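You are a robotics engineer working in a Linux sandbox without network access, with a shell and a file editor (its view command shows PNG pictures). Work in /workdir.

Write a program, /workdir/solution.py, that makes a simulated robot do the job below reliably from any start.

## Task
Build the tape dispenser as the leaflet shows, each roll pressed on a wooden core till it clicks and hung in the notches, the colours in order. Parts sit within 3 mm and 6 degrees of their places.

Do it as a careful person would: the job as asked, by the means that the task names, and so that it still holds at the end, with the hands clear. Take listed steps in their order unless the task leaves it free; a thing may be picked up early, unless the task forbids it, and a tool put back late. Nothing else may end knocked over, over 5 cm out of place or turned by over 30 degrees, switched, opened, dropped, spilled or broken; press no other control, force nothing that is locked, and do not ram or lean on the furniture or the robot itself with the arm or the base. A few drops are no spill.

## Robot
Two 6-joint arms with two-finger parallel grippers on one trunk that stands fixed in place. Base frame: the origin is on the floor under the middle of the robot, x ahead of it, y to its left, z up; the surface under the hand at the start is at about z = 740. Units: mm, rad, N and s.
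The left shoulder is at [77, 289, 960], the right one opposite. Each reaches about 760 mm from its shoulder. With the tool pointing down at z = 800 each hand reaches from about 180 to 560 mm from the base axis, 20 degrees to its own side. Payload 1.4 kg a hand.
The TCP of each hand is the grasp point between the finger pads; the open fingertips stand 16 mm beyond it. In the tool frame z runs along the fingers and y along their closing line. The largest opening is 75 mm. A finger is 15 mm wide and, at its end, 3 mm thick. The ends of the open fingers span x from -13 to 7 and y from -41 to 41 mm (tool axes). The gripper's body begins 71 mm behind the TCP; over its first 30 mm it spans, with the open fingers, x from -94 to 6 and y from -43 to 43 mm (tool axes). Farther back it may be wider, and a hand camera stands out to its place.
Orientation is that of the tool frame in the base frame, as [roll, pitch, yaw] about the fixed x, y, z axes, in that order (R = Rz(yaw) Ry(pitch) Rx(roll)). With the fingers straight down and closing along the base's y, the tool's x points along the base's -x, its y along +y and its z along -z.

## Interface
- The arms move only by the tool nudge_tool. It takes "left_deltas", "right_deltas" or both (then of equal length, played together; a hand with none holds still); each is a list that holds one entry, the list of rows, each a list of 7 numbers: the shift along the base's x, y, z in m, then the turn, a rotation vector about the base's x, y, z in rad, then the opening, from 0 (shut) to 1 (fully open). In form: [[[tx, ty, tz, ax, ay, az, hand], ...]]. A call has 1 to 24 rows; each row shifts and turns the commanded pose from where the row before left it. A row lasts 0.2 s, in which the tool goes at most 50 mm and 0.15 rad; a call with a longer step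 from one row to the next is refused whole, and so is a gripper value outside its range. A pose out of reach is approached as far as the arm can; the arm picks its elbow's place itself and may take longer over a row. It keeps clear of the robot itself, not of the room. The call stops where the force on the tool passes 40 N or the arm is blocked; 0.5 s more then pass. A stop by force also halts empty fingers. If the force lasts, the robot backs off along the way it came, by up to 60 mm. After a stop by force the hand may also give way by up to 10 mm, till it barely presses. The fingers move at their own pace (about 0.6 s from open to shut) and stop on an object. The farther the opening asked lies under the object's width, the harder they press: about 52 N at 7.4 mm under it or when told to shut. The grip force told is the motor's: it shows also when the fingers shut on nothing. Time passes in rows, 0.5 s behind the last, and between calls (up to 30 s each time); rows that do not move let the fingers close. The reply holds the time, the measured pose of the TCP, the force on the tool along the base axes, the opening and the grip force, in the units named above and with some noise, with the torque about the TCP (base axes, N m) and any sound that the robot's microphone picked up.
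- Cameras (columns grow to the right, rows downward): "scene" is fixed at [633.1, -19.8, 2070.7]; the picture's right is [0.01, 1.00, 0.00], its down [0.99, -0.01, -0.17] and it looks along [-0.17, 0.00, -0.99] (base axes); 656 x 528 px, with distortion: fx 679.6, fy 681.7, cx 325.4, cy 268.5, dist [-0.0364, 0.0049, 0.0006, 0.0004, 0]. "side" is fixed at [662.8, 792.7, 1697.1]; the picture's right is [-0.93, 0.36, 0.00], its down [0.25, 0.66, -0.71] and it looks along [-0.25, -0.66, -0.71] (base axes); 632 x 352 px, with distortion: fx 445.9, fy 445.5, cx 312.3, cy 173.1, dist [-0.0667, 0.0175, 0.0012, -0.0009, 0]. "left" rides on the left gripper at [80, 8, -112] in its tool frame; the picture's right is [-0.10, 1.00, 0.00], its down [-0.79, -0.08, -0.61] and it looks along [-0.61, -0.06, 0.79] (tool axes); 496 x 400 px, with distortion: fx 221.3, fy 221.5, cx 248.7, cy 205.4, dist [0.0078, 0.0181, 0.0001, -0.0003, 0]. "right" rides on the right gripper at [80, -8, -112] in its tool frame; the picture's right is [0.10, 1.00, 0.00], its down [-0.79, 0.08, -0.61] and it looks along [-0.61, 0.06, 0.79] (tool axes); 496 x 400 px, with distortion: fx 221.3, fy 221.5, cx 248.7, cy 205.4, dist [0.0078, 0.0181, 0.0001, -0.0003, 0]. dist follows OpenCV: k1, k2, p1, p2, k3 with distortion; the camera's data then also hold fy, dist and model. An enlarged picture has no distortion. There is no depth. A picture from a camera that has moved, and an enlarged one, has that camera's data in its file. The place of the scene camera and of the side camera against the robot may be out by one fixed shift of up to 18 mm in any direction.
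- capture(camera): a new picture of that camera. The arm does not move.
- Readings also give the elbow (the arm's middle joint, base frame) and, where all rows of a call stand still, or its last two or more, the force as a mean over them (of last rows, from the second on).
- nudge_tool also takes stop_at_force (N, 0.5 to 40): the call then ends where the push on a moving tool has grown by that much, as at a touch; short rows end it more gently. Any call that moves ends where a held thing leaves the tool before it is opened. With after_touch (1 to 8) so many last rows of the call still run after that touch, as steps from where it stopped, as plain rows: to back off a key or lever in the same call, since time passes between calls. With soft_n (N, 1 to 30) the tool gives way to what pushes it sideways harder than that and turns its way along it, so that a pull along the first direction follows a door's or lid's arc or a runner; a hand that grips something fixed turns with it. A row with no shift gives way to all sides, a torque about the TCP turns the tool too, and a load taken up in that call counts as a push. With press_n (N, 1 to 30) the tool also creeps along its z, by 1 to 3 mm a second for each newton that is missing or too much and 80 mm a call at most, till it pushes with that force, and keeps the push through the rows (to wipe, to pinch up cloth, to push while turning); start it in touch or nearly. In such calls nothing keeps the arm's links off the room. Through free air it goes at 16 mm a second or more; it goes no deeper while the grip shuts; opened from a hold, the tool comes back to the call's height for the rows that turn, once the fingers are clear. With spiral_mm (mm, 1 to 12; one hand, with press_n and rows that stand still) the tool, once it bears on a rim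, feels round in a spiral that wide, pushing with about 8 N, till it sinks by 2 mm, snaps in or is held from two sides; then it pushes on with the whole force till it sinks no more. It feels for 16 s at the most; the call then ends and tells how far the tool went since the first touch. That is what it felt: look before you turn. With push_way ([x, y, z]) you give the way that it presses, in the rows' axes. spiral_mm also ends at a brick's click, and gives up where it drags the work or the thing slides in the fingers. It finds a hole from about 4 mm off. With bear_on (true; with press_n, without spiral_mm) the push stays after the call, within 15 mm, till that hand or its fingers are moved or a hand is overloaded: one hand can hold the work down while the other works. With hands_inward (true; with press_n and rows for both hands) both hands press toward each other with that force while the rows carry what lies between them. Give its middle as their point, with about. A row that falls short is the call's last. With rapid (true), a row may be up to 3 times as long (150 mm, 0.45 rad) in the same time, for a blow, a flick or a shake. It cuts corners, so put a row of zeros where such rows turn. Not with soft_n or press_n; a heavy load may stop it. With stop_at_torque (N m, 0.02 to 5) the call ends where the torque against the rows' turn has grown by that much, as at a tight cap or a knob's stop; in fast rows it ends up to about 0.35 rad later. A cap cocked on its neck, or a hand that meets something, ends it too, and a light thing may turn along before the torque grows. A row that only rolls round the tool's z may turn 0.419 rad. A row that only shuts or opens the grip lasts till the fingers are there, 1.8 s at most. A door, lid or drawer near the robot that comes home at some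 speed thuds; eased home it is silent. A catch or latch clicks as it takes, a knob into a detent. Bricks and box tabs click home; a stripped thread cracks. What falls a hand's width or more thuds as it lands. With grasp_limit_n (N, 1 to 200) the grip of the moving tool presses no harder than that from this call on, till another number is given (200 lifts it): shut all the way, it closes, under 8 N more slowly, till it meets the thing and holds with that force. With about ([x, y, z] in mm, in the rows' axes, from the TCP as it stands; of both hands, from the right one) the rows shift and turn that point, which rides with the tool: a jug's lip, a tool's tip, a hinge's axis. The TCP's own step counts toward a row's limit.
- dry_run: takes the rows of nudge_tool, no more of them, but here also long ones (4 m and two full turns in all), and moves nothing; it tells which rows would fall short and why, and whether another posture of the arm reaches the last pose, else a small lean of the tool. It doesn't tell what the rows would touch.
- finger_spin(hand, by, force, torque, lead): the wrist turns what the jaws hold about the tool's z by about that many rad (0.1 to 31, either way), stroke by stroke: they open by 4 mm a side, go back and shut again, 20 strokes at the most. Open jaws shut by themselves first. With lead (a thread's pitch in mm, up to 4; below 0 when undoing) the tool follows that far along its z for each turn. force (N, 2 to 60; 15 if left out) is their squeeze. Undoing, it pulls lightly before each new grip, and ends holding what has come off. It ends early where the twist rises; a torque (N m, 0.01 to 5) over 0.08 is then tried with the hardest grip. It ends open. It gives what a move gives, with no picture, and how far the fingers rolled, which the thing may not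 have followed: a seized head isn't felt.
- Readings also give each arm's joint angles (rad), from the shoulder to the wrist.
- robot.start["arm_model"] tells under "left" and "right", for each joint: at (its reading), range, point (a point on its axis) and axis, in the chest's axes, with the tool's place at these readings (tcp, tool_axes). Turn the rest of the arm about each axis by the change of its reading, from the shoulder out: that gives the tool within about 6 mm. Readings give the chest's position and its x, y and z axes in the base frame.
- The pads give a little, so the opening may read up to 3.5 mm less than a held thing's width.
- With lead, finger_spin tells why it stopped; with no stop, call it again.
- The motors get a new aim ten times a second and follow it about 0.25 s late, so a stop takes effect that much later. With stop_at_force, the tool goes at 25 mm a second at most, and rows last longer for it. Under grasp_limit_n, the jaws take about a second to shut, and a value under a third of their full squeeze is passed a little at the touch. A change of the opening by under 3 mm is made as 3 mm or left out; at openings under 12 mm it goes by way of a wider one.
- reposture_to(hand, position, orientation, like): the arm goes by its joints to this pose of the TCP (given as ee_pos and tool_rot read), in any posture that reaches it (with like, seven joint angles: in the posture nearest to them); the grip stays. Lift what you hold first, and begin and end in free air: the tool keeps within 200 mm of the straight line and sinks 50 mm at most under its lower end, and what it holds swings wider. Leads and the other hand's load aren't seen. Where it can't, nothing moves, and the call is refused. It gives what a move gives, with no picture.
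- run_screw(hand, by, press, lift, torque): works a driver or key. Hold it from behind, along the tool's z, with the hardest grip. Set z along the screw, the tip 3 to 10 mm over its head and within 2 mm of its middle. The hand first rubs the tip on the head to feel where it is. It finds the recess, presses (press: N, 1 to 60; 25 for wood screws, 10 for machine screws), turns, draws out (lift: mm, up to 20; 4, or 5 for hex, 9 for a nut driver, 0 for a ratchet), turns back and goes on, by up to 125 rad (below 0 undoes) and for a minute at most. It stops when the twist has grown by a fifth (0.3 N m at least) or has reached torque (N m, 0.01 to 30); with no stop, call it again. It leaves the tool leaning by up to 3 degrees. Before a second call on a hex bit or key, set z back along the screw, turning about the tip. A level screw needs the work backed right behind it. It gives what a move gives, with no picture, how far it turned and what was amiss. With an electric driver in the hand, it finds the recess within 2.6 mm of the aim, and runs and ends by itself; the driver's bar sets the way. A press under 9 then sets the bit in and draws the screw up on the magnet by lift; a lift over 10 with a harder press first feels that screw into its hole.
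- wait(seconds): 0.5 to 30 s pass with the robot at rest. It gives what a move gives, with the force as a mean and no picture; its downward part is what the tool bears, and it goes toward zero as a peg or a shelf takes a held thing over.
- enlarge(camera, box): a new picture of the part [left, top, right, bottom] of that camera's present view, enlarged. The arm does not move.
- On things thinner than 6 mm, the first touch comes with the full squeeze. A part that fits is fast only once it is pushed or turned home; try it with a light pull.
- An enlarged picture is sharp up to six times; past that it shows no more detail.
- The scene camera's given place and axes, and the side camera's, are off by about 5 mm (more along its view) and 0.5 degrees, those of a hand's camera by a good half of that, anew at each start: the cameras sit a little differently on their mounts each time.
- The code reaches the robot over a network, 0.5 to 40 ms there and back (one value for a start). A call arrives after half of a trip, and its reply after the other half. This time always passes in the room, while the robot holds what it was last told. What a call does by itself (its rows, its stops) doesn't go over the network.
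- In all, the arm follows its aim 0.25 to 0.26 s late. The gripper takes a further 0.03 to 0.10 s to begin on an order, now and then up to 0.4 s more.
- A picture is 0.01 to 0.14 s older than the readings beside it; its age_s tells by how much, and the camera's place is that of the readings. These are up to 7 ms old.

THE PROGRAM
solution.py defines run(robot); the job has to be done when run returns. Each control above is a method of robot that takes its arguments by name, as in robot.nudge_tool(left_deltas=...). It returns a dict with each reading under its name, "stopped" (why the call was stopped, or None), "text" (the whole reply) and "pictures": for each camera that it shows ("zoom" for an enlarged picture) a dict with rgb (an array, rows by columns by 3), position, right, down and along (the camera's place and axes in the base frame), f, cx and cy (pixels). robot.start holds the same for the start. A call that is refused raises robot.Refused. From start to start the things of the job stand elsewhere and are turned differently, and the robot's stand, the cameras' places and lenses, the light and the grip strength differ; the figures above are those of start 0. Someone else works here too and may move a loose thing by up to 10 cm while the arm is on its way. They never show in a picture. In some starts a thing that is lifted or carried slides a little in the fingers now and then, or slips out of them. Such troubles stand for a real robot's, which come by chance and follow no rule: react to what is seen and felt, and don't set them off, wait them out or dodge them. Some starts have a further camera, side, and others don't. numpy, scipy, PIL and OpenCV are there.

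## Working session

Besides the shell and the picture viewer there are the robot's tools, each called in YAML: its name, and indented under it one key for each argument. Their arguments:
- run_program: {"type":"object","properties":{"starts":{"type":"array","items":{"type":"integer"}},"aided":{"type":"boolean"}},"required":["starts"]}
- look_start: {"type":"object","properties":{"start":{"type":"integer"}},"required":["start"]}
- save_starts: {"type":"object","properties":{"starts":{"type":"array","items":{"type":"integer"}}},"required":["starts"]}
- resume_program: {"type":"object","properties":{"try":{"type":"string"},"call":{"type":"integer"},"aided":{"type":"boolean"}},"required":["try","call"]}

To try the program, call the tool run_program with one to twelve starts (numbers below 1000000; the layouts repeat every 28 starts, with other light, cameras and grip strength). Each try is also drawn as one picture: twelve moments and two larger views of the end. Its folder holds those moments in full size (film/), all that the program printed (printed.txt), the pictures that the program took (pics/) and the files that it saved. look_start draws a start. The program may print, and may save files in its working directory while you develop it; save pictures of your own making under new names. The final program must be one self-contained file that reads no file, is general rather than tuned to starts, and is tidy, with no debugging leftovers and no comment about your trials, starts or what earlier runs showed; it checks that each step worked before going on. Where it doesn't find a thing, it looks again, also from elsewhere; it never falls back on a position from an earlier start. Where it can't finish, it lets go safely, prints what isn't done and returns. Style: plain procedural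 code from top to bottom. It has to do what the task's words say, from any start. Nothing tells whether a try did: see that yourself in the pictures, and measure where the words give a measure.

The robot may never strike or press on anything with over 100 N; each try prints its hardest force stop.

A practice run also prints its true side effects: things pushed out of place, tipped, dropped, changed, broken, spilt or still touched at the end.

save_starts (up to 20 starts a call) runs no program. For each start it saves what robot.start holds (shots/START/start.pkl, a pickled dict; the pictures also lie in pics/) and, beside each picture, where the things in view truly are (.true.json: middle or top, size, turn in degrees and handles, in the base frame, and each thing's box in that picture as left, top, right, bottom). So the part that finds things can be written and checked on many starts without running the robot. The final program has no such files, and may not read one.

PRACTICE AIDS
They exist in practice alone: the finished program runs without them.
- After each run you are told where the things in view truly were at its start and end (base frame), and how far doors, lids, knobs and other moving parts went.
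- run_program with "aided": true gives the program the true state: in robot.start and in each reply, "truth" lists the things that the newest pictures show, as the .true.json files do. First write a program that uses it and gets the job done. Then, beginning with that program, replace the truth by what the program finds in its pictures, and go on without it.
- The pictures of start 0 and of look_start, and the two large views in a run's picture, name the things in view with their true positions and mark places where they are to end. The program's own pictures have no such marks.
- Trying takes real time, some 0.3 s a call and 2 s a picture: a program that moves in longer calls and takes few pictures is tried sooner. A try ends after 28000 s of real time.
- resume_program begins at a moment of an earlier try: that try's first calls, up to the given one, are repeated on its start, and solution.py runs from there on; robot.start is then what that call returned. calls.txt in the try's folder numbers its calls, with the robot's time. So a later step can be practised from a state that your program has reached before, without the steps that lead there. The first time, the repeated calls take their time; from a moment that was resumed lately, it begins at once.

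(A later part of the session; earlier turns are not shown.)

```bash
cd /workdir && cat src/e_find.py src/f_plan.py
```

```text
# ---------------------------------------------------------------- where everything is

def level(where, z=0.0):
    return flat(*where[:2, 3], yaw_of(where), z)


def move_thing(thing, where):
    """Gives a thing a new pose; what stands in it goes along."""
    for other in job.things:
        if other.on is thing:
            other.pose = where @ inverse(thing.pose) @ other.pose
    thing.pose = where


def add_thing(name, shape, where, on=None):
    job.things.append(new_thing(name, shape, where, on))
    return job.things[-1]


def add_room(bench):
    """The robot's trunk, the bench beside the work area, and the strip in which the leaflet stands."""
    job.things = []
    job.trunk = add_thing('trunk', TRUNK, inverse(bench))
    slope = np.array([(x, y, z) for x in (0, 1500) for y, z in ((-15, 0), (130, 263), (190, 0))], float)
    beside = [block((35, 500), (-315, 0), (0, 32)), block((120, 500), (-315, 0), (0, 70)), slope + (112, 0, 0)]
    add_thing('next bench', make_shape(beside), shift(*MAT_HIGH))
    job.mat = new_thing('mat', None, np.eye(4))
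    return add_thing('leaflet', make_shape([slope]), shift(-200, MAT_HIGH[1]))


def look_from_above():
    """Enlarged pictures by the scene camera, with both arms out of its way."""
    for arm in job.arms:
        park(arm)
    tiles = scene_tiles()
    for tile in tiles:
        tile.hand = [solid for arm in job.arms for solid in arm_solids(arm)]
    return tiles


def find_leaflet(leaflet, tiles):
    """The leaflet stands along the mat's far edge, with a wall behind it."""
    guesses = [flat(x, MAT_HIGH[1] - y, yaw) for x in range(150, 510, 10) for y in (0, 10) for yaw in (-0.025, 0.025)]
    leaflet.shape, leaflet.pose = LEAFLET, max(guesses, key=lambda guess: evidence(LEAFLET, guess, tiles, 6)[0])
    leaflet.pose = fit(leaflet, tiles, (6, 6, 0.3, 0.01, 0.001, 0.02)).pose
    add_thing('wall', make_shape([block((-500, 1500), (190, 300), (0, 800))]), shift(y=leaflet.pose[1, 3]))


def find_fixture(name, shape, pictures):
    """A thing that is screwed down square on the mat."""
    fits = [fit(new_thing(name, shape, guess), pictures, ON_TABLE * (8, 8, 1, 1, 1, 1))
            for guess, _ in candidates(shape, pictures, [0.0], 3, job.things, MAT_LOW, MAT_HIGH)]
    fits = [found for found in fits if is_free(shape, found.pose) and found.score > 0.4]
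    if not fits:
        raise Trouble(f'the {name} is not to be found')
    return add_thing(name, shape, level(max(fits, key=lambda found: found.score).pose))


def is_free(shape, where, slack=3.0):
    """Whether a shape can stand there without cutting into what is known."""
    inner = apply(where, np.r_[shape.skin, shape.middle[None]])
    return room_for(inner, np.zeros(len(inner)), [thing for thing in job.things if thing.shape is not JIG]) > -slack


def resting_poses(shape, spot):
    """The ways in which a shape may lie at a level pose, each with how far a fit may move it from there."""
    if shape is not CORE:
        return [(spot, ON_TABLE * 5)]
    for hole in apply(job.jig.pose, [(*hole, JIG_TOP - CORE_PIN) for hole in HOLES]):
        if np.linalg.norm(hole[:2] - spot[:2, 3]) < 14:
            return [(shift(*hole), ON_TABLE * 1.5)]
    leaning = [(spot @ pose(rz(way) @ rx(0.48), (0, 0, 16)) @ shift(z=-CORE_MIDDLE), (4, 4, 1, 0.15, 0.15, 0.001))
               for way in np.arange(8) * np.pi / 4]
    return [(spot, ON_TABLE * 4)] + leaning


def fit_resting(thing, spot, pictures):
    """The best fit of a thing that lies loose near a level pose."""
    fits = []
    for guess, doubt in resting_poses(thing.shape, spot):
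        centre = apply(guess, thing.shape.middle)
        fits.append(fit(new_thing(thing.name, thing.shape, guess), pictures, doubt, shift(*centre), others(thing)))
        fits[-1].score -= 0.06 * (guess[2, 2] < 0.99)
        if fits[-1].score > 0.85:
            break
    return max(fits, key=lambda found: found.score)


def find_loose(things, pictures):
    """Looks for things of one shape in the pictures, and enters those that it finds. Returns the others."""
    shape, missing, fits = things[0].shape, list(things), []
    job.things = others(*things)
    yaws = np.radians(np.arange(0, 360, 5)) if shape is BASE else [0.0]
    for spot, match in candidates(shape, pictures, yaws, 2 * len(things) + 2, job.things):
        if is_free(shape, spot, 10):
            fits.append(fit_resting(things[0], spot, pictures))
            fits[-1].merit = fits[-1].score + 0.3 * match
    for found in sorted(fits, key=lambda found: -found.merit):
        if missing and found.score > 0.58 and found.merit > 0.7 and is_free(shape, found.pose):
            move_thing(missing[0], found.pose)
            job.things.append(missing.pop(0))
    return missing


def shown_well(picture, spots):
    sharpness = picture.f / np.linalg.norm(spots - picture.pose[:3, 3], axis=1)
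    return in_view(picture, spots, job.things) & (sharpness > 0.6) & (sample(picture.rgb, project(picture, spots)).max(1) > 30)


def viewpoint(spots, rng):
    """The free arm, and the angles of its links, with which a hand's camera takes in most of the spots."""
    best = (0, None, None)
    for arm in [arm for arm in job.arms if not arm.held] * 150:
        spot = spots[rng.integers(len(spots))]
        outward = np.arctan2(*(spot - arm.shoulder[:3, 3])[1::-1])
        place = spot + rz(outward) @ rng.uniform((-170, -60, 90), (40, 60, 170))
        tool = pose(pointing(outward + rng.uniform(-1, 1), rng.uniform(-0.5, 0.5)), place)
        links = links_for(arm, tool, 0.08)
        if links is not None:
            arm.lens.pose, arm.lens.hand = tool @ arm.eye, hand_solids(tool, FULL_OPENING)
            near = spots[np.linalg.norm(spots - arm.lens.pose[:3, 3], axis=1) < 340]
            count = in_view(arm.lens, near, job.things).sum()
            if count > best[0] and clearance(arm, links, FULL_OPENING, job.things) > 35:
                best = count, arm, links
    return best[1:]


def search(things, pictures):
    """Finds loose things in the pictures; for those not found the hands look where the pictures show least."""
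    rng, missing, pictures = np.random.default_rng(len(pictures) + job.searches), things, list(pictures)
    job.things, job.searches = others(*things), job.searches + 1
    spots = plane_points(AREA_LOW + 30, AREA_HIGH - 20, 20, 5).reshape(-1, 3)
    spots = spots[np.min([distance(thing, spots) for thing in job.things], axis=0) > 12]
    looks = sum(shown_well(picture, spots) * 1.0 for picture in pictures)
    for _ in range(10):
        shapes = {id(thing.shape): thing.shape for thing in missing}.values()
        missing = [lost for shape in shapes
                   for lost in find_loose([thing for thing in missing if thing.shape is shape], pictures)]
        if not missing:
            return
        for _ in range(2):
            dark = looks <= np.percentile(looks, 12)
            arm, links = viewpoint(spots[dark], rng)
            if arm:
                park(partner(arm))
                set_opening(arm, FULL_OPENING)
                travel(arm, links)
                pictures.append(sight(arm))
                looks = looks + shown_well(pictures[-1], spots)
            looks = looks + 0.3 * dark
    raise Trouble('not found: ' + ', '.join(thing.name for thing in missing))


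def find_everything(start):
    """Sets up the frame of the mat, calibrates the arms, and finds the fixtures and the parts."""
    job.scene, job.things, job.searches = prepare(start['pictures']['scene']), [], 0
    find_mat(job.scene)
    bench = bench_frame(job.scene)
    job.arms = [new_arm(name, start, bench) for name in ('left', 'right')]
    add_room(bench)
    for arm in job.arms:
        reset_aim(arm)
        park(arm)
    job.scene = photograph('scene')
    find_mat(job.scene)
    tiles = scene_tiles()
    refine_scene(tiles)
    bench = bench_frame(job.scene)
    for arm in job.arms:
        arm.shoulder = arm.first_shoulder = inverse(bench) @ shift(60, 300 * arm.side, 960)
    find_leaflet(add_room(bench), tiles)
    job.jig = find_fixture('jig', JIG, tiles)
    rack, holder = find_fixture('rack', FULL_RACK, tiles), find_fixture('holder', FULL_HOLDER, tiles)
    rack.shape, holder.shape = RACK, HOLDER
    job.cheeks = [add_thing('cheek', CHEEK, rack.pose @ shift(x, 0, FLOOR), rack) for x in RACK_SLOTS]
    job.rail = add_thing('rail', RAIL, holder.pose @ shift(z=FLOOR), holder)
    job.base = new_thing('base', BASE, np.eye(4))
    job.rolls = [new_thing(f'{colour} roll', ROLLS[colour], np.eye(4)) for colour in TAPES]
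    job.cores = [new_thing('core', CORE, np.eye(4)) for _ in TAPES]
    missing, pictures = find_loose([job.base], tiles), list(tiles)
    for arm in job.arms:
        park(partner(arm))
        pictures += survey(arm)
    left, right = (arm.shoulder[:3, 3] for arm in job.arms)
    job.trunk.pose = flat(*(left + right)[:2] / 2, np.arctan2(*(left - right)[1::-1]) - np.pi / 2, -TABLE_HEIGHT) @ shift(-60)
    search(missing + job.rolls + job.cores, pictures)
# ---------------------------------------------------------------- choosing hands and grips

HOVER, FINGERTIP = 50.0, 16.0
TILTS = np.radians(np.r_[-40:40:10, 40:61:5])
SPINS = [flat(0, 0, angle) for angle in np.radians(np.arange(0, 360, 10))]


def new_grip(axes, point, width, cost, spare=14.0, beyond=FINGERTIP):
    """The tool's pose in a part's frame: the point lies that far beyond the TCP, the fingers open by spare."""
    return SimpleNamespace(tool=pose(axes, np.array(point) - beyond * axes[:, 2]), width=width, cost=cost,
                           opening=width + spare, release=width + min(spare, 10))


def cheek_grips():
    """By its faces from above, or, when it lies flat, by its edges."""
    grips = [new_grip(pointing(way * np.pi / 2, tilt), (0, u, v), 10, cost + 0.5 * (tilt - 0.2) ** 2, beyond=0)
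             for u, v, cost in ((0, 40, 0), (-25, 32, 0.4), (26, 40, 0.4)) for way in (1, -1) for tilt in TILTS]
    return grips + [new_grip(ry(side * np.pi / 2) @ pointing(way * np.pi / 2, tilt), (side * (6 * abs(tilt) - 3), u, v / 2), v, 3 + tilt ** 2)
                    for u, v in ((-33, 42), (22, 53)) for side in (1, -1) for way in (1, -1) for tilt in TILTS[1:8:2]]


def rail_grips():
    """By its top edge between two cheeks, or, when it lies flat, by its edges."""
    grips = [new_grip(pointing(yaw, tilt), (x, 0, v), 3, (x / 60) ** 2 + 0.1 * (v - 12) + tilt ** 2)
             for x in SLOTS[:4] + 14.5 for v in (12, 15) for yaw in (0, np.pi) for tilt in TILTS]
    return grips + [new_grip(rx(side * np.pi / 2) @ pointing(yaw, 0), (x, side * 0.9, 11), 22, 3)
                    for x in SLOTS[:4] + 14.5 for side in (1, -1) for yaw in (0, np.pi)]


def core_grips():
    """By its body, from above the flange, or from any side when it has fallen."""
    grips = [new_grip(pointing(0, tilt), (0, 0, 9.5 + 6 * abs(np.sin(tilt))), 30.6, 0.5 * tilt ** 2, 20) for tilt in TILTS]
    return grips + [new_grip(pointing(0, tilt), (0, 0, 15), 30.6, 2, 20, 9) for tilt in np.radians((-110, -90, -70, 75, 90))]


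def rim_grips(low):
    """By the rim of a roll whose lower face lies at low."""
    return [new_grip(pointing(0, tilt), (0, 0, low + 3 + 6 * abs(np.sin(tilt))), 48, tilt ** 2, 18) for tilt in TILTS]


def face_grips(middle, width, clear, cost):
    """By the two faces of something round, with the fingertips that far from its axis."""
    return [new_grip(rx(side * np.pi / 2) @ pointing(0), (0, -side * clear, middle), width, cost, 16) for side in (1, -1)]


def base_grips():
    """By two ribs, with the fingertips in the slots beside them."""
    return [new_grip(pointing(way * np.pi / 2, tilt), (0, y, 9.8 + 5.5 * abs(tilt)), 45.4, (y / 30) ** 2 + tilt ** 2, 8.6)
            for y in (-20, 0, 20) for way in (1, -1) for tilt in TILTS[1:9]]


def add_grips():
    """Gives each shape its grips and the turns under which it looks the same."""
    over = shift(z=7.5) @ pose(rx(np.pi)) @ shift(z=-7.5)
    for shapes, grips, turns in (([BASE], base_grips(), [np.eye(4)]), ([CHEEK], cheek_grips(), [np.eye(4)]),
                                 ([RAIL], rail_grips(), [np.eye(4)]), ([CORE], core_grips(), SPINS),
                                 (ROLLS.values(), rim_grips(0) + face_grips(7.5, 15, 12, 3), SPINS + [over @ spin for spin in SPINS]),
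                                 (SPOOLS.values(), rim_grips(ROLL_SEAT) + face_grips(CORE_MIDDLE, 18, 8.5, 0), SPINS)):
        for shape in shapes:
            shape.grips, shape.turns = grips, turns


def new_goal(seat, where, entry, cost=0.0):
    """A pose in the frame of a seat; on its way down a part first meets the seat entry above that pose."""
    return SimpleNamespace(seat=seat, pose=where, entry=entry, cost=cost)


def upward(tool):
    """The way up along which the open fingers slide off a part."""
    way = np.array([0, 0, 1.0]) - tool[2, 1] * tool[:3, 1] - 0.01 * tool[:3, 2]
    return way / np.linalg.norm(way)


def strain(arm, links):
    return 8 * max(0.35 - leeway(arm, links), 0) ** 2 + 0.03 * links[5] ** 2


def best_pose(arm, options, opening, things, bound=np.inf, strict=True):
    """Of (cost, tool pose, tag) the cheapest that the arm reaches with room to spare, as (cost, tag)."""
    reached, best = [], (np.inf, None)
    for cost, tool, tag in options:
        links = links_for(arm, tool, 0.05 * strict) if cost < bound and tool[2, 2] < 0.2 else None
        if links is not None:
            reached.append((cost + strain(arm, links), links, tool, tag))
    for cost, links, tool, tag in sorted(reached, key=lambda option: option[0]):
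        if cost >= min(bound, best[0]):
            break
        above = links_for(arm, shift(*HOVER * upward(tool)) @ tool, 0.05 * strict - 0.03)
        room = -9 if above is None else clearance(arm, links, opening, things) + 2 * (not strict)
        room_above = clearance(arm, above, opening, things) if room > 0.4 else -9
        if room_above > 2 * strict:
            cost += 0.5 * max(1 - room / 6, 0) ** 2 + max(1 - room_above / 20, 0) ** 2
            best = min(best, (cost, tag), key=lambda option: option[0])
    return best


def plan_grasp(arm, thing, grip, bound=np.inf):
    """The cost of taking a resting thing with that grip, and the turn of the thing's frame that goes with it."""
    options = [(0, thing.pose @ spin @ grip.tool, spin) for spin in thing.shape.turns]
    return best_pose(arm, options, grip.opening, job.things, bound)


def plan_placing(arm, thing, grip, goals, bound=np.inf, strict=True):
    """The cost of bringing a thing held with that grip to the best of the goals, and that goal."""
    options = [(goal.cost, goal.seat.pose @ goal.pose @ spin @ grip.tool, new_goal(goal.seat, goal.pose @ spin, goal.entry))
               for goal in goals for spin in thing.shape.turns]
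    return best_pose(arm, options, grip.release, others(thing), bound, strict)


def plan_pick(thing, goals):
    """The best (cost, arm, grip, turn) for taking a thing; with goals, such that the same grip brings it there."""
    best = (np.inf, None, None, None)
    for grip, arm in itertools.product(sorted(thing.shape.grips, key=lambda grip: grip.cost), job.arms):
        cost, spin = plan_grasp(arm, thing, grip, best[0] - grip.cost)
        if spin is not None and goals:
            cost += plan_placing(arm, thing, grip, goals, best[0] - grip.cost - cost)[0]
        if cost + grip.cost < best[0]:
            best = cost + grip.cost, arm, grip, spin
    return best


def hands_apart(first, second):
    """The least gap between two hands on one part, each given as (tool pose, opening), while either draws back."""
    least = np.inf
    for (tool, opening), (other, other_opening) in ((first, second), (second, first)):
        balls = hand_balls(opening)
        solids = hand_solids(other, other_opening) + [new_thing('camera', EYE_MOUNT, other)]
        for back in (0, 15, 35):
            points = apply(tool @ shift(z=-back), balls[:, :3])
            least = min(least, *((distance(solid, points) - balls[:, 3]).min() for solid in solids))
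    return least


def second_grips(giver, goals):
    """Grips with which the other hand can take a held thing, the most useful first, each with its turn."""
    thing, taker, found = giver.held, partner(giver), []
    first = (inverse(giver.in_hand), giver.grip.release)
    costs = [[grip.cost + plan_placing(arm, thing, grip, goals)[0] for grip in thing.shape.grips] for arm in (taker, giver)]
    last = thing.shape.grips[int(np.argmin(costs[1]))]
    for grip, cost in zip(thing.shape.grips, costs[0]):
        if np.isinf(cost) and np.isinf(min(costs[0])) and np.isfinite(min(costs[1])):
            room = max(hands_apart((grip.tool, grip.release), (spin @ last.tool, last.opening)) for spin in thing.shape.turns[::4])
            cost = grip.cost + 10 / room if room > 3 else np.inf
        for spin in thing.shape.turns[::2] * bool(np.isfinite(cost)):
            room = hands_apart(first, (spin @ grip.tool, grip.opening))
            if room > 2:
                found.append((cost + 10 / min(room, 15), grip, spin))
    return [option[1:] for option in sorted(found, key=lambda option: option[0])]


def plan_meeting(giver, taker_tool, opening):
    """The best (cost, giver's links, taker's links) for a hand-over low above the mat; taker_tool is in the giver's."""
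    taker, rng, reached = partner(giver), np.random.default_rng(0), []
    turns = Rotation.random(5000, random_state=0).as_matrix()
    for axes in turns[(turns[:, 2, 2] < 0.1) & ((turns @ taker_tool[:3, 2])[:, 2] < 0.1)]:
        tool = pose(axes, rng.uniform((200, 20, 90), (560, 150, 200)))
        pair = [links_for(giver, tool, 0.15)]
        if pair[0] is not None:
            pair += [links_for(taker, tool @ taker_tool, 0.15), links_for(giver, tool @ shift(z=-HOVER), 0.1),
                     links_for(taker, tool @ taker_tool @ shift(z=-HOVER), 0.1)]
        if all(links is not None for links in pair):
            over_base = np.linalg.norm(tool[:2, 3] - job.base.pose[:2, 3]) < 110
            reached.append((strain(giver, pair[0]) + strain(taker, pair[1]) + tool[2, 3] / 200 + over_base, pair))
    things = others(giver.held)
    for cost, pair in sorted(reached, key=lambda option: option[0]):
        if min(clearance(arm, links, FULL_OPENING, things) for arm, links in zip((giver, taker) * 2, pair)) > 25 \
                and clearance(taker, pair[1], opening, arm_solids(giver, pair[0])[3:]) > 15:
            return cost, pair[0], pair[3]
    return np.inf, None, None
```

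```bash
cd /workdir && cat src/c_shapes.py; cat dev/hook.py
```

```text
# ---------------------------------------------------------------- shapes of the parts

# How the colour changes on crossing an edge into a part, as weights of red, green and blue.
BRIGHT, DARK, WARM, RED, PALE = (0.4, 0.4, 0.2), (-0.5, -0.4, -0.1), (1.2, 0, -1.2), (1, -1, 0), (0.15, 0.15, 0.7)
BROWN, ANY = (0.5, -0.8, -0.6), (0, 0, 0)
TAPES = {'red': RED, 'yellow': (0.8, 0.4, -1), 'green': (-0.3, 2, -1.5), 'blue': (-0.2, -0.8, 1.2)}
SLOTS, RACK_SLOTS = 29.0 * np.arange(-2, 3), 36.0 * np.arange(-2, 3)
HOLES = [(x, y) for x in (-38.0, 38.0) for y in (-36.0, 36.0)]
FLOOR, SLOT_FLOOR, BASE_TOP, JIG_TOP, FULL_OPENING = 6.0, 8.0, 16.0, 12.0, 75.0
RAIL_SLOT, RAIL_SEAT, NOTCH, NOTCH_SEAT = -33.0, 27.0, 12.2, 37.6
CORE_PIN, CORE_MIDDLE, ROLL_SEAT = 5.0, 14.0, 6.5
CHEEK_PROFILE = [[(-42, 2), (-40.5, 0), (-35, 0), (-35, 39.5), (-36.2, 42), (-42, 42)],
                 [(-35, 0), (-31, 0), (-31, 34), (-35, 34)],
                 [(-31, 0), (-21, 0), (-21, 30), (-24, 42), (-29.8, 42), (-31, 39.5)],
                 [(-21, 0), (-16, 0), (-16, 30), (-21, 30)],
                 [(-16, 0), (7.7, 0), (7.7, 49.5), (5.3, 53), (-3, 51.5), (-8, 47.6), (-16, 30)],
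                 [(7.7, 0), (16.7, 0), (16.7, 33.8), (7.7, 33.8)],
                 [(16.7, 0), (40.5, 0), (42, 2), (42, 40), (36, 49), (25, 53), (19.1, 53), (16.7, 49.5)]]


def block(xs, ys, zs):
    return np.array(list(itertools.product(xs, ys, zs)), float)


def ring(radius, z, x=0.0, y=0.0, sides=24):
    angles = np.arange(sides) * 2 * np.pi / sides
    return np.c_[x + radius * np.cos(angles), y + radius * np.sin(angles), np.full(sides, z)]


def drum(radius, low, high, sides=32):
    return np.r_[ring(radius, low, sides=sides), ring(radius, high, sides=sides)]


def rectangle(half_x, front, back, z, x=0.0):
    return np.array([(x - half_x, front, z), (x + half_x, front, z), (x + half_x, back, z), (x - half_x, back, z)])


def stroke(start, end, inward, faces, tone, spacing):
    """Samples of a straight edge: place, direction, the way into the part, the normals of its two faces, tone."""
    length = np.linalg.norm(end - start)
    count = int(length / spacing) + 1
    places = start + np.outer((np.arange(count) + 0.5) / count, end - start)
    return np.c_[places, np.tile(np.r_[(end - start) / length, inward, *faces, tone], (count, 1))]


def rim(corners, tone, spacing=3.0):
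    """Samples of the edge of a flat face whose corners run anticlockwise."""
    normal = np.cross(corners[1] - corners[0], corners[2] - corners[1])
    normal = normal / np.linalg.norm(normal)
    return np.concatenate([stroke(a, b, np.cross(normal, b - a), (normal, -normal), tone, spacing)
                           for a, b in zip(corners, np.roll(corners, -1, axis=0))])


def circle(radius, z, tone, x=0.0, y=0.0):
    sides = 12 + 4 * int(radius / 2.5)
    return rim(ring(radius / np.cos(np.pi / sides), z, x, y, sides), tone, 99)


def outline(piece, tone, spacing=3.0):
    """Samples of all edges of a convex piece; each counts where it is seen as part of the silhouette."""
    hull, rows = ConvexHull(piece), []
    for face, neighbours in enumerate(hull.neighbors):
        for corner, other in enumerate(neighbours):
            normals = hull.equations[[face, other], :3]
            if other > face and normals[0] @ normals[1] < 0.9999:
                ends = piece[np.delete(hull.simplices[face], corner)]
                rows.append(stroke(*ends, -normals.sum(0), normals, tone, spacing))
    return np.concatenate(rows)


def make_shape(pieces, edges=(), **spots):
    """A union of convex pieces, with the edges that show in pictures and level spots of a known colour."""
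    planes = [np.unique(ConvexHull(piece).equations.round(5), axis=0) for piece in pieces]
    corners = np.concatenate(pieces)
    middle = (corners.min(0) + corners.max(0)) / 2
    shape = SimpleNamespace(planes=np.concatenate(planes), first=np.cumsum([0] + [len(p) for p in planes[:-1]]),
                            pieces=pieces, corners=corners, middle=middle, spots=spots, edges=None,
                            radius=np.linalg.norm(corners - middle, axis=1).max())
    if len(edges):
        rows, solid = np.concatenate(edges), new_thing('', shape, np.eye(4))
        place, first, second = rows[:, :3], rows[:, 9:12], rows[:, 12:15]
        exposed = [distance(solid, place + 0.6 * a - 0.3 * b) > 0 for a, b in ((first, second), (second, first))]
        shape.edges = rows[exposed[0] & (exposed[1] | ((first * second).sum(1) < -0.99))]
        shape.skin = shape.edges[np.unique(np.round(shape.edges[:, :3] / 7), axis=0, return_index=True)[1], :3]
    return shape


def new_thing(name, shape, where, on=None):
    return SimpleNamespace(name=name, shape=shape, pose=where, on=on, lost=False)


def distance(thing, points):
    """A lower bound of each point's distance from the thing; below 0 inside it."""
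    planes = thing.shape.planes
    heights = apply(inverse(thing.pose), points) @ planes[:, :3].T + planes[:, 3]
    return np.maximum.reduceat(heights, thing.shape.first, axis=1).min(1)


def hides(thing, points, eye):
    """Which of the points the thing hides from the eye."""
    planes, local = thing.shape.planes, inverse(thing.pose)
    here = apply(local, points) @ planes[:, :3].T + planes[:, 3] + 0.35
    rate = planes[:, :3] @ apply(local, eye) + planes[:, 3] + 0.35 - here
    crossing = -here / np.where(np.abs(rate) < 1e-9, 1e-9, rate)
    enter = np.maximum.reduceat(np.where(rate < 0, crossing, 0), thing.shape.first, axis=1)
    leave = np.minimum.reduceat(np.where(rate < 0, 1, crossing), thing.shape.first, axis=1)
    return (np.maximum(enter, 0) < np.minimum(leave, 1)).any(1)


def base_shape():
    edges = [rim(rectangle(6.3, -42.5, 42.5, BASE_TOP, x), DARK, 4) for x in SLOTS]
    edges = np.concatenate(edges + [rim(rectangle(75, -42.5, 50.5, BASE_TOP), BRIGHT, 4)])
    stripe = rim(rectangle(75, -50.5, -42.5, BASE_TOP), RED, 4)
    ribs = [block(xs, (-50.5, 50.5), (0, BASE_TOP)) for xs in np.r_[-75, np.c_[SLOTS - 6.3, SLOTS + 6.3].ravel(), 75].reshape(-1, 2)]
    bars = [block((-75, 75), ys, (0, BASE_TOP)) for ys in ((-50.5, -42.5), (42.5, 50.5))]
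    return make_shape([block((-75, 75), (-50.5, 50.5), (0, SLOT_FLOOR)), *ribs, *bars], [edges[edges[:, 1] > -42.4], stripe],
                      red=block(np.arange(-68, 69, 8), [-46.5], [BASE_TOP]),
                      wood=block((-70, -43.5, -14.5, 14.5, 43.5, 70), (-30, 0, 30, 45), [BASE_TOP]))


def jig_shape():
    edges = [rim(rectangle(62, -60, 60, JIG_TOP), BRIGHT, 5)] + [circle(4.7, JIG_TOP, DARK, *hole) for hole in HOLES]
    return make_shape([block((-62, 62), (-60, 60), (0, JIG_TOP))], edges,
                      wood=block(np.arange(-56, 57, 14), np.arange(-54, 55, 18), [JIG_TOP]),
                      mat=rim(rectangle(70, -68, 68, JIG_TOP), ANY, 12)[:, :3])


def cheek_pieces(x=0.0, z=0.0):
    return [np.array([(x + side, u, z + v) for side in (-5, 5) for u, v in piece], float) for piece in CHEEK_PROFILE]


def cheek_shape():
    tops = [rim(rectangle(4.99, front, front + 5.8, 42), BRIGHT, 2) for front in (-42, -29.8)]
    return make_shape(cheek_pieces(), [outline(piece, BROWN, 2.5) for piece in cheek_pieces()] + tops)


def rack_shape(loaded):
    """The rack, with or without the five cheeks that stand in it."""
    tray = block((-84.7, 84.7), (-49.6, 49.6), (0, JIG_TOP))
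    cheeks = [piece for x in RACK_SLOTS for piece in cheek_pieces(x, FLOOR)] if loaded else []
    edges = [rim(rectangle(84.7, -49.6, 49.6, JIG_TOP), BRIGHT, 4), outline(tray, WARM, 5)]
    return make_shape([tray] + cheeks, edges + [outline(piece, BROWN, 8) for piece in cheeks],
                      timber=block(np.arange(-78, 79, 12), np.arange(-42, 43, 12), [JIG_TOP]),
                      mat=rim(rectangle(97, -60, 60, JIG_TOP), ANY, 12)[:, :3])


def holder_shape(loaded):
    """The rail's holder, with or without the rail."""
    tray, rail = block((-79, 79), (-11.9, 11.9), (0, JIG_TOP)), [block((-71, 71), (-1.5, 1.5), (FLOOR, FLOOR + 22))]
    return make_shape([tray] + rail * loaded, [rim(rectangle(79, -11.9, 11.9, JIG_TOP), BRIGHT), outline(tray, WARM, 5)],
                      timber=block(np.arange(-72, 73, 12), (-8, 8), [JIG_TOP]),
                      mat=np.r_[block(np.r_[-70:-20:12, 70:20:-12], (-26, 26), [JIG_TOP]), block((-90, 90), (-8, 8), [JIG_TOP])])


def rail_shape():
    """The rail: a bar with the teeth of its comb below it."""
    ends = np.r_[-71, np.c_[SLOTS - 5.3, SLOTS + 5.3].ravel(), 71].reshape(-1, 2)
    pieces = [block((-71, 71), (-1.5, 1.5), (7, 22))] + [block(xs, (-1.5, 1.5), (0, 7)) for xs in ends]
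    return make_shape(pieces, [outline(piece, ANY, 2.5) for piece in pieces])


def core_pieces():
    body = np.r_[drum(15.3, ROLL_SEAT, 21.7), ring(14, 23, sides=32)]
    return [drum(3.75, 0, 28, 12), drum(17.5, CORE_PIN, ROLL_SEAT), body]


def core_shape():
    _, flange, body = core_pieces()
    return make_shape(core_pieces(), [outline(flange, WARM, 4), outline(body, WARM, 3), circle(3.4, 28, PALE)],
                      core=np.r_[ring(7, 20, sides=8), ring(12, 20, sides=12)])


def roll_shape(colour, z=0.0, core=()):
    """A roll whose lower face lies at z, on the given pieces of a core or by itself."""
    tape = drum(24, z, z + 15, 40)
    edges = [outline(tape, TAPES[colour], 4), circle(17, z + 15, PALE), circle(15.7, z + 15, DARK)]
    return make_shape([tape, *core], edges + [outline(piece, ANY, 4) for piece in core[1:2]],
                      **{colour: ring(20.7, z + 15, sides=16)})


def leaflet_shape():
    front = np.array([(-210, 0, 0), (210, 0, 0), (210, 146, 263), (-210, 146, 263)], float)
    return make_shape([np.r_[front, block((-210, 210), (0.1, 190), (0, 1))]], [rim(front, PALE, 8)])


def finger_section(z):
    """How far a finger reaches along the tool's -x at that z, and how thick it is there."""
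    levels = (-70, -63, -60, -50, -40, -20, 0, 16)
    return (np.interp(z, levels, (-100, -100, -92, -68, -55, -35, -18, -5)),
            np.interp(z, levels, (23, 23, 23, 20, 16, 8, 5.5, 3)))


def finger_shape(sign):
    def slab(levels):
        return np.concatenate([block((finger_section(z)[0], 6), (0, sign * finger_section(z)[1]), [z]) for z in levels])
    return make_shape([slab((16, 0, -20)), slab((-20, -40)), slab((-40, -70))])


def jaws_shape():
    """Both fingers, wide open, as the hand's camera sees them: their near edges lean a little toward it."""
    lean = shift(4.2, 0, 15.7) @ pose(ry(-0.08)) @ shift(-6, 0, -16)
    fingers = [[apply(lean, piece + (0, sign * FULL_OPENING / 2, 0)) for piece in FINGERS[sign].pieces] for sign in FINGERS]
    return make_shape([*fingers[0], *fingers[1], apply(lean, PALM.pieces[0])],
                      [outline(piece, DARK, 2) for pieces in fingers for piece in pieces[:2]])


def finger_balls():
    """Balls (x, y, z, radius) on the skin of one finger, y counted from its inner face."""
    balls = []
    for z in (16, 12, 8, 4, 0, -5, -10, -15, -21, -28, -36, -44, -52, -60, -68):
        reach, thickness = finger_section(z)
        for x in np.linspace(reach, 6, int((6 - reach) / (4 + 0.14 * (16 - z))) + 2):
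            balls += [(x, y, z, 0.04 * (16 - z)) for y in (0, thickness)]
    return np.array(balls)


def body_balls():
    """Balls (x, y, z, radius) that cover the gripper's body, its motors and the hand's camera."""
    balls = [(*point, 8) for point in block(np.linspace(-91, 3, 7), np.linspace(-40, 40, 6), (-75, -96))]
    balls += [(-44, 0, z, 37) for z in (-115, -140, -166, -185)] + [(-88, 0, -111, 22)]
    balls += [(x, 0, -133, 14) for x in (0, 20, 40, 60)]
    return np.array(balls + [(94, 0, -131, 27), (84, 0, -117, 14)], float)


BASE, JIG, CHEEK, RAIL, CORE, LEAFLET = (build() for build in (base_shape, jig_shape, cheek_shape, rail_shape,
                                                               core_shape, leaflet_shape))
RACK, FULL_RACK, HOLDER, FULL_HOLDER = rack_shape(False), rack_shape(True), holder_shape(False), holder_shape(True)
ROLLS = {colour: roll_shape(colour) for colour in TAPES}
SPOOLS = {colour: roll_shape(colour, ROLL_SEAT, core_pieces()) for colour in TAPES}
FINGERS = {sign: finger_shape(sign) for sign in (-1, 1)}
PALM = make_shape([block((-100, 6), (-43, 43), (-100, -66)), block((-100, -11), (-33, 33), (-215, -100))])
EYE_MOUNT = make_shape([block((-11, 112), (-22, 22), (-150, -108))])
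LIMB, WRIST = make_shape([drum(45, -45, 300, 10)]), make_shape([drum(36, -36, 102, 10)])
TRUNK = make_shape([block((-75, 165), (-430, 430), (800, 875)), drum(30, 800, 1800, 8)]
                   + [drum(50, 800, 1000, 8) + (60, y, 0) for y in (-300, 300)])
JAWS, FINGER_BALLS, BODY_BALLS = jaws_shape(), finger_balls(), body_balls()


def hand_solids(tool, opening):
    fingers = [new_thing('finger', FINGERS[sign], tool @ shift(y=sign * opening / 2)) for sign in FINGERS]
    return fingers + [new_thing('palm', PALM, tool)]




# ---- development hooks (never in the final program)
import pickle, time, traceback, copy, functools
np.set_printoptions(precision=2,suppress=True,linewidth=200)
LOG=[]; NP=[0]; NC=[0]; RT=[0.0]; T0=time.time()
_out=open('debug.txt','w'); _print=print
def note(*a): _print(*a,file=_out,flush=True)
def print(*a): note('PRINT',*a); _print('[%d]'%NC[0],*a)
def _small(p): 
    q=copy.copy(p); q.rgb=cv2.imencode('.jpg',np.clip(p.rgb[...,::-1],0,255).astype('u1'),[1,95,cv2.IMWRITE_JPEG_SAMPLING_FACTOR,cv2.IMWRITE_JPEG_SAMPLING_FACTOR_444])[1]
    for k in list(vars(q)):
        if k not in('rgb','f','centre','size','told','pose','support','n'): delattr(q,k)
    return q
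def _shape_name(s):
    for k,v in globals().items():
        if v is s: return k
    for k in('ROLLS','SPOOLS'):
        for c,v in globals()[k].items():
            if v is s: return '%s[%r]'%(k,c)
def _x(x): return '[%.1f %.1f %.1f | %.1f %.1f %.1f]'%(*x[:3],*np.degrees(x[3:]))
TRUTH=[None]; BENCH=[None]
def _mid(t): return apply(t.pose,t.shape.middle)
def _tl(tr): return tr['things'] if isinstance(tr,dict) else tr
def _true(t,tr=None):
    tr=tr or TRUTH[0]
    if not tr or BENCH[0] is None: return None
    key=t.name.replace(' roll',' tape')
    c=[(np.linalg.norm(apply(inverse(BENCH[0]),q['centre'])-_mid(t)),k,q) for k,q in enumerate(_tl(tr)) if key in q['name']]
    return min(c)[2] if c else None
def _err(t,axes=None):
    q=_true(t)
    if not q: return ''
    e=_mid(t)-apply(inverse(BENCH[0]),np.array(q['centre'])+(0,0,.5*(t.name=='cheek')))
    return 'ERR %s tilt %s/%.1f'%(e if axes is None else e@axes,q.get('tilt'),np.degrees(np.arccos(min(abs(t.pose[2,2]),1))))
def _register():
    tr=job.robot.start.get('truth')
    if not tr: return
    r=[q for q in _tl(tr) if q['name']=='notched cheek']; yaw=np.radians(r[0]['yaw'])
    BENCH[0]=flat(0,0,yaw,740); BENCH[0][:2,3]=inverse(job.trunk.pose)[:2,3]+inverse(job.trunk.pose)[:2,:2]@(300,100)-rz(yaw)[:2,:2]@(300,100)
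    for k in range(3):
        e=[np.array(q['centre'])-apply(BENCH[0],_mid(t)) for t in job.cheeks+job.rolls+job.cores+[job.base,job.rail] for q in [_true(t,tr)] if q]
        m=np.median(e,axis=0); e=np.array(e); ok=np.linalg.norm((e-m)[:,:2],axis=1)<2
        BENCH[0][:2,3]+=(e[ok].mean(0) if ok.any() else m)[:2]
    note('registered',np.abs(e[:,:2]).max(0))
class _Robot:
    def __init__(s,r): s.r=r; s.start=r.start; s.Refused=r.Refused
    def __getattr__(s,k):
        def f(**a):
            NC[0]+=1; r=getattr(s.r,k)(**a); RT[0]=r.get('time_s',RT[0])
            if 'left_contact_force' in r: s.last=r
            if k in('capture','enlarge'): TRUTH[0]=r.get('truth')
            return r
        return f
_photograph=photograph
def photograph(camera,box=None):
    p=_photograph(camera,box); NP[0]+=1; p.n=NC[0]
    if camera not in('left','right'): LOG.append(dict(kind='scene',pic=_small(p),cam=camera))
    return p
_sight=sight
def sight(arm,*a,**k):
    before=tool_now(arm); p=_sight(arm,*a,**k); d=gap(tool_now(arm),before)
    note('    sight %d %s n=%d jump'%(p.n,arm.name,p.support),_x(d),'tcp',tool_now(arm)[:3,3].round(1),'w %.1f'%arm.width)
    LOG.append(dict(kind='sight',pic=_small(p),cam=arm.name,eye=arm.eye.copy(),width=arm.width,held=arm.held and arm.held.name,in_hand=arm.in_hand,
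       things=[(t.name,_shape_name(t.shape),t.pose.copy()) for t in job.things],fits=[],truth=TRUTH[0],bench=BENCH[0]))
    p.entry=LOG[-1]
    return p
_fit=fit
def fit(thing,pictures,doubt,frame=None,blockers=None):
    f=_fit(thing,pictures,doubt,frame,blockers)
    if len(pictures)==1 and hasattr(pictures[0],'entry'):
        note('      fit %s %.2f/%d'%(thing.name,f.score,f.seen),_x(f.x),'+-',f.doubt[:3].round(1),_err(new_thing(thing.name,thing.shape,f.pose),pictures[0].tool[:3,:3] if holder_of(thing) else None))
        pictures[0].entry['fits'].append(dict(name=thing.name,shape=_shape_name(thing.shape),first=thing.pose.copy(),pose=f.pose,camera=pictures[0].pose.copy(),doubt=doubt,frame=frame,score=f.score))
    return f
_send=send
def send(arm,aims):
    c=NC[0]; st=_send(arm,aims); r=job.robot.last; aim=joints_for(arm.side,aims[-1])
    txt=[l for l in arm.heard.split('\n') if l.strip() and not l.startswith(('time_s','left_','right_','chest ','stops so far','left joints allow','right joints allow'))]
    F=np.array(r[arm.name+'_contact_force'])
    if aim is not None:
        lag=(aim-arm.motors)*1e3
        if VERBOSE or txt or st: note('      send %d %s lag'%(NC[0],arm.name[0]),lag.round().astype(int),'F',F.round().astype(int),'w %.1f'%arm.width,' | '.join(txt)[:150])
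    LOG.append(dict(kind='send',n=NC[0],arm=arm.name,aim=aim,motors=arm.motors.copy(),F=F,M=r[arm.name+'_wrist_torque'],stopped=st,text=arm.heard if txt or st else '',lag=arm.lag.copy()))
    return st
VERBOSE=False
def _traced(name,depth,after=None):
    g=globals()[name]
    def f(*a,**k):
        note('  '*depth+'%s %s  (call %d, t %.0f, real %.0f)'%(name,' '.join(str(getattr(x,'name',x)) for x in a if hasattr(x,'name') or isinstance(x,(str,float,int))),NC[0],RT[0],time.time()-T0))
        r=g(*a,**k)
        if after: note('  '*depth+' ->',after(r,*a))
        return r
    globals()[name]=f
for _n in('fit_part','press_roll','hang_roll','stand_core','search','place_base','set_down'):
    if _n in globals(): _traced(_n,0)
_traced('find_everything',0,lambda r,s:_register())
_ch=check_hold
def check_hold(arm,p,*a):
    _ch(arm,p,*a); note('      hold',_x(gap(arm.in_hand@arm.grip.tool,np.eye(4))),_err(arm.held,p.tool[:3,:3]))
_traced('pick',1,lambda r,arm,th,grip,spin:'tilt %d w %.1f in-hand %s'%(np.degrees(np.arccos(-tool_now(arm)[2,2])),arm.width,_x(gap(arm.in_hand@grip.tool,np.eye(4)))))
_traced('hand_over',1,lambda r,g,goals:'w %.1f in-hand %s'%(partner(g).width,_x(gap(partner(g).in_hand@partner(g).grip.tool,np.eye(4)))))
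_traced('line_up',1,lambda r,arm,goal,tol:_x(offset(arm,goal)))
_traced('bear_down',1,lambda r,arm,goal,*a:_x(offset(arm,goal))+' F %s'%np.round(job.robot.last[arm.name+'_contact_force']))
_traced('let_go',1); _traced('confirm',1)
_glide=glide
def glide(arm,goal,step=10.0,learn=True):
    t=tool_now(arm); r=_glide(arm,goal,step,learn); x=gap(tool_now(arm),goal); LOG.append(dict(kind='glide',miss=x,way=gap(goal,t),q=arm.motors.copy(),learn=learn))
    if np.linalg.norm(x[:3])>4: note('      glide %.0f q3 %.2f miss'%(np.linalg.norm(gap(goal,t)[:3]),arm.motors[2]),_x(x)); return r
def dump(): pickle.dump(LOG,open('log.pkl','wb'))
_run=run
def run(robot):
    try: _run(_Robot(robot))
    except Exception: print(traceback.format_exc()[-700:]); note(traceback.format_exc())
    note('END call %d t %.0f real %.0f cpu %.0f'%(NC[0],RT[0],time.time()-T0,time.process_time())); dump()
```

```bash
cd /workdir && cat src/a_math.py | head -80; cat src/c_sight.py
```

```text
"""Builds the tape dispenser of the leaflet with two soft arms.

All places are kept in the frame of the grid on the cutting mat (x along the bench, y away from the robot, z up,
mm), which every camera can see. The arms are calibrated against that grid, and each grasp and each fit is
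steered by pictures from the hand's own camera.
"""
import itertools
from types import SimpleNamespace

import cv2
import numpy as np
from scipy.ndimage import gaussian_filter1d, maximum_filter1d
from scipy.spatial import ConvexHull
from scipy.spatial.transform import Rotation

job = SimpleNamespace()


class Trouble(Exception):
    """A step that cannot go on as planned."""


# ---------------------------------------------------------------- poses

def turn(vector):
    return cv2.Rodrigues(np.asarray(vector, float))[0]


def rx(angle):
    return turn([angle, 0, 0])


def ry(angle):
    return turn([0, angle, 0])


def rz(angle):
    return turn([0, 0, angle])


def pose(rotation=None, place=(0, 0, 0)):
    T = np.eye(4)
    T[:3, 3] = place
    if rotation is not None:
        T[:3, :3] = rotation
    return T


def shift(x=0.0, y=0.0, z=0.0):
    return pose(None, (x, y, z))


def flat(x, y, yaw=0.0, z=0.0):
    return pose(rz(yaw), (x, y, z))


def yaw_of(T):
    return np.arctan2(T[1, 0], T[0, 0])


def inverse(T):
    return pose(T[:3, :3].T, -T[:3, :3].T @ T[:3, 3])


def apply(T, points):
    return np.asarray(points, float) @ T[:3, :3].T + T[:3, 3]


def twist(T, x):
    """T shifted by x[:3] and turned about its own origin by x[3:], both in the outer axes."""
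    return pose(turn(x[3:]) @ T[:3, :3], T[:3, 3] + x[:3])


def gap(T, origin):
    """The twist that leads from origin to T."""
    return np.r_[T[:3, 3] - origin[:3, 3], Rotation.from_matrix(T[:3, :3] @ origin[:3, :3].T).as_rotvec()]


def lever(offset):
    """What a small twist at one point comes to at a point that far from it."""
# ---------------------------------------------------------------- finding parts in pictures

# Each colour as log(red / green) and log(blue / green), with how far each may stray.
COLOURS = {'mat': (-0.45, -0.08, 0.2, 0.12), 'wood': (0.13, -0.22, 0.08, 0.13), 'timber': (0.25, -0.4, 0.2, 0.3),
           'core': (0.3, -0.43, 0.09, 0.13), 'red': (0.85, -0.03, 0.25, 0.15), 'yellow': (0.12, -0.75, 0.1, 0.22),
           'green': (-0.42, -0.31, 0.15, 0.08), 'blue': (-0.37, 0.46, 0.22, 0.2)}
ON_TABLE = np.array([1, 1, 0.05, 0.0005, 0.0005, 0.01])
EDGE_DOUBT = 0.3  # by how many mm blur may make a whole outline look smaller or larger


def others(*left_out):
    return [thing for thing in job.things if not any(thing is out for out in left_out)]


def in_view(picture, points, blockers):
    """Which of the points the picture shows."""
    eye = picture.pose[:3, 3]
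    shown = in_frame(picture, project(picture, points), 4) & ((points - eye) @ picture.pose[:3, 2] > 20)
    for thing in blockers + picture.hand:
        ways, centre = points[shown] - eye, apply(thing.pose, thing.shape.middle) - eye
        near = np.linalg.norm(np.cross(ways, centre), axis=1) < thing.shape.radius * np.linalg.norm(ways, axis=1)
        index = np.nonzero(shown)[0][near]
        if len(index):
            shown[index] = ~hides(thing, points[index], eye)
    return shown


def edge_samples(picture, shape, where, blockers):
    """The visible samples of a shape's edges: places, pixels, inward normals in the picture, tones, weights."""
    view = apply(inverse(where), picture.pose[:3, 3]) - shape.edges[:, :3]
    view /= np.linalg.norm(view, axis=1, keepdims=True)
    first, second = shape.edges[:, 9:12], shape.edges[:, 12:15]
    facing = (first * view).sum(1) * (second * view).sum(1) < 0.02 * np.minimum((first * second).sum(1), 0)
    rows, view = shape.edges[facing], view[facing]
    shown = in_view(picture, apply(where, rows[:, :3]), blockers + [new_thing('', shape, where)])
    rows, view = rows[shown], view[shown]
    points = apply(where, rows[:, :3])
    pixels = project(picture, points)
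    along, inward = (project(picture, points + 0.01 * rows[:, k:k + 3] @ where[:3, :3].T) - pixels for k in (3, 6))
    normals = along[:, ::-1] * (-1, 1) / (np.linalg.norm(along, axis=1, keepdims=True) + 1e-9)
    normals *= np.sign((normals * inward).sum(1, keepdims=True))
    return SimpleNamespace(points=points, pixels=pixels, normals=normals, tones=rows[:, 15:],
                           weights=np.linalg.norm(np.cross(rows[:, 3:6], view), axis=1),
                           scale=picture.f / ((points - picture.pose[:3, 3]) @ picture.pose[:3, 2]))


def edge_responses(picture, samples, reach):
    """How strongly the picture changes in the expected way, at each pixel's step along the samples' normals."""
    steps = np.arange(-reach - 1, reach + 2)
    places = samples.pixels[:, None] + steps[:, None] * samples.normals[:, None]
    beside = 1.3 * samples.normals[:, None, ::-1] * (-1, 1)
    profile = sum(sample(picture.rgb, places + k * beside) for k in (-1, 0, 1)) / 3
    change = (profile[:, 2:] - profile[:, :-2]) / 2 / (gaussian_filter1d(profile, 4, axis=1)[:, 1:-1] + 12)
    response = np.where(samples.tones.any(1)[:, None], (change * samples.tones[:, None]).sum(2),
                        0.5 * np.linalg.norm(change, axis=2))
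    return gaussian_filter1d(response, 0.6, axis=1)


def saturate(response):
    return np.maximum(response, 0) / (np.abs(response) + 0.03)


def evidence(shape, where, pictures, slack=0.6, blockers=()):
    """The strength of the edges found within slack (mm) of the shape's, and the most that it could be."""
    found = expected = 0.0
    for picture in pictures:
        samples = edge_samples(picture, shape, where, list(blockers))
        if len(samples.points):
            near = np.abs(np.arange(-12, 13)) <= np.maximum(slack * samples.scale, 1)[:, None]
            weights = samples.weights * np.minimum(samples.scale, 1.5) ** 2
            found += weights @ (saturate(edge_responses(picture, samples, 12)) * near).max(1)
            expected += weights.sum()
    return found, expected


def fit(thing, pictures, doubt, frame=None, blockers=None):
    """Moves a thing till its edges lie on the pictures'. doubt is how far it may shift and turn in that frame."""
    first, blockers = thing.pose, others(thing) if blockers is None else blockers
    frame = first if frame is None else frame
    x, rng, doubt = np.zeros(6), np.random.default_rng(0), np.asarray(doubt, float)

    def moved(x):
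        return frame @ twist(np.eye(4), x) @ inverse(frame) @ first

    def measure(scatter):
        for picture in pictures:
            samples = edge_samples(picture, thing.shape, moved(x), blockers)
            if len(samples.points) > 3:
                J = np.stack([((project(picture, apply(moved(x + 1e-3 * step) @ inverse(moved(x)), samples.points))
                                - samples.pixels) * samples.normals).sum(1) * 1e3 for step in np.eye(6)], axis=1)
                spread = np.median(np.linalg.norm(J * scatter, axis=1))
                yield samples, J, spread, edge_responses(picture, samples, int(min(3 * spread + 4, 70)))

    width = np.linalg.norm(doubt * np.r_[1, 1, 1, np.full(3, thing.shape.radius / 2)])
    for share in (1, 0.4, 0.16, 0.06):
        if share * width > 0.7:
            tries = np.r_[np.zeros((1, 6)), rng.normal(size=(1200, 6)) * doubt * share]
            score, total = np.zeros(len(tries)), 1.0
            for samples, J, spread, response in measure(doubt * share):
                table = maximum_filter1d(saturate(response), 1 + 2 * int(0.15 * spread + 0.7), axis=1)
                table = gaussian_filter1d(table, 0.1 * spread + 0.5, axis=1)
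                steps = np.clip(np.rint(tries @ J.T) + table.shape[1] // 2, 0, table.shape[1] - 1).astype(int)
                weights = samples.weights * np.minimum(samples.scale, 1.5) ** 2
                score, total = score + table[np.arange(len(J)), steps] @ weights, total + weights.sum()
            x = x + tries[np.argmax(score / total - 0.006 * (((x + tries) / doubt) ** 2).sum(1))]
    shrink, prior = 0.0, np.r_[doubt, EDGE_DOUBT] ** -2.0
    for window in (2.5, 1.5, 1.0):
        H, pull = np.diag(prior), -prior * np.r_[x, shrink]
        for samples, J, _, response in measure(np.zeros(6)):
            steps, rows, J = np.arange(-3, 4) - shrink * samples.scale[:, None], np.arange(len(J)), np.c_[J, samples.scale]
            peaks = (response[:, 1:-1] >= response[:, :-2]) & (response[:, 1:-1] >= response[:, 2:])
            merit = saturate(response[:, 1:-1]) ** 2 * peaks / (1 + (steps / window) ** 2)
            before, top, after = (response[rows, merit.argmax(1) + k] for k in range(3))
            error = steps[rows, merit.argmax(1)] + (after - before) / np.maximum(2 * (2 * top - before - after), 1e-6)
            weight = 0.25 * samples.weights * (merit.max(1) > 0) * saturate(top) ** 2
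            weight /= (1 + (error / window) ** 2) ** 2 * (0.4 ** 2 + (0.25 * samples.scale) ** 2)
            H, pull = H + J.T * weight @ J, pull + J.T @ (weight * error)
        step = np.linalg.solve(H, pull)
        x, shrink = x + step[:6], shrink + step[6]
    found, expected = evidence(thing.shape, moved(x), pictures, blockers=blockers)
    return SimpleNamespace(pose=moved(x), score=found / (expected + 10), seen=expected, x=x,
                           doubt=np.sqrt(np.diag(np.linalg.inv(H)))[:6], shrink=shrink)


def colour_match(picture, pixels, colour):
    """How well the picture has that colour at these pixels, from 0 to 1."""
    if picture.chroma is None:
        light = np.log(cv2.GaussianBlur(picture.rgb, (0, 0), 1) + 4)
        picture.chroma = light[..., ::2] - light[..., 1:2]
        on_mat = picture.chroma[mat_mask(picture) > 0]
        if len(on_mat) > 5000:
            picture.chroma -= np.clip(np.median(on_mat, axis=0) - COLOURS['mat'][:2], -0.1, 0.1)
    return np.exp(-0.5 * (((sample(picture.chroma, pixels) - COLOURS[colour][:2]) / COLOURS[colour][2:]) ** 2).sum(-1))


def candidates(shape, pictures, yaws, count, blockers, low=AREA_LOW, high=AREA_HIGH):
    """The level poses at which the pictures show the shape's colours best."""
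    level, step = next(iter(shape.spots.values()))[0, 2], 3.0
    points = plane_points(low, high, step, level)
    maps, total = dict.fromkeys(shape.spots, 0.0), 0.15
    tall = [thing for thing in blockers if thing.shape.radius > 45 and apply(thing.pose, thing.shape.corners)[:, 2].max() > 25]
    for picture in pictures:
        pixels = project(picture, points)
        shown = in_view(picture, points.reshape(-1, 3), tall).reshape(points.shape[:2])
        sharpness = picture.f * picture.pose[2, 3] / ((points - picture.pose[:3, 3]) ** 2).sum(2)
        weight = shown * np.minimum(sharpness, 1) ** 2 * (sample(picture.rgb, pixels).max(2) > 30)
        total = total + weight
        for colour in maps:
            maps[colour] = maps[colour] + weight * colour_match(picture, pixels, colour)
    half, scores = int(shape.radius / step) + 8, []
    for yaw in yaws:
        scores.append(0)
        for colour, spots in shape.spots.items():
            kernel = np.zeros((2 * half + 1, 2 * half + 1), np.float32)
            np.add.at(kernel, tuple(np.rint((spots @ rz(yaw).T)[:, 1::-1].T / step).astype(int) + half), 1 / len(spots))
            scores[-1] += cv2.filter2D((maps[colour] / total).astype(np.float32), -1, kernel,
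                                       borderType=cv2.BORDER_CONSTANT) / len(maps)
    best, turned, found = np.max(scores, axis=0), np.argmax(scores, axis=0), []
    while len(found) < count and best.max() > 0.15:
        at = np.unravel_index(np.argmax(best), best.shape)
        found.append((flat(*points[at][:2], yaws[turned[at]]), best[at]))
        best[np.linalg.norm(points - points[at], axis=2) < 24] = 0
    return found
```

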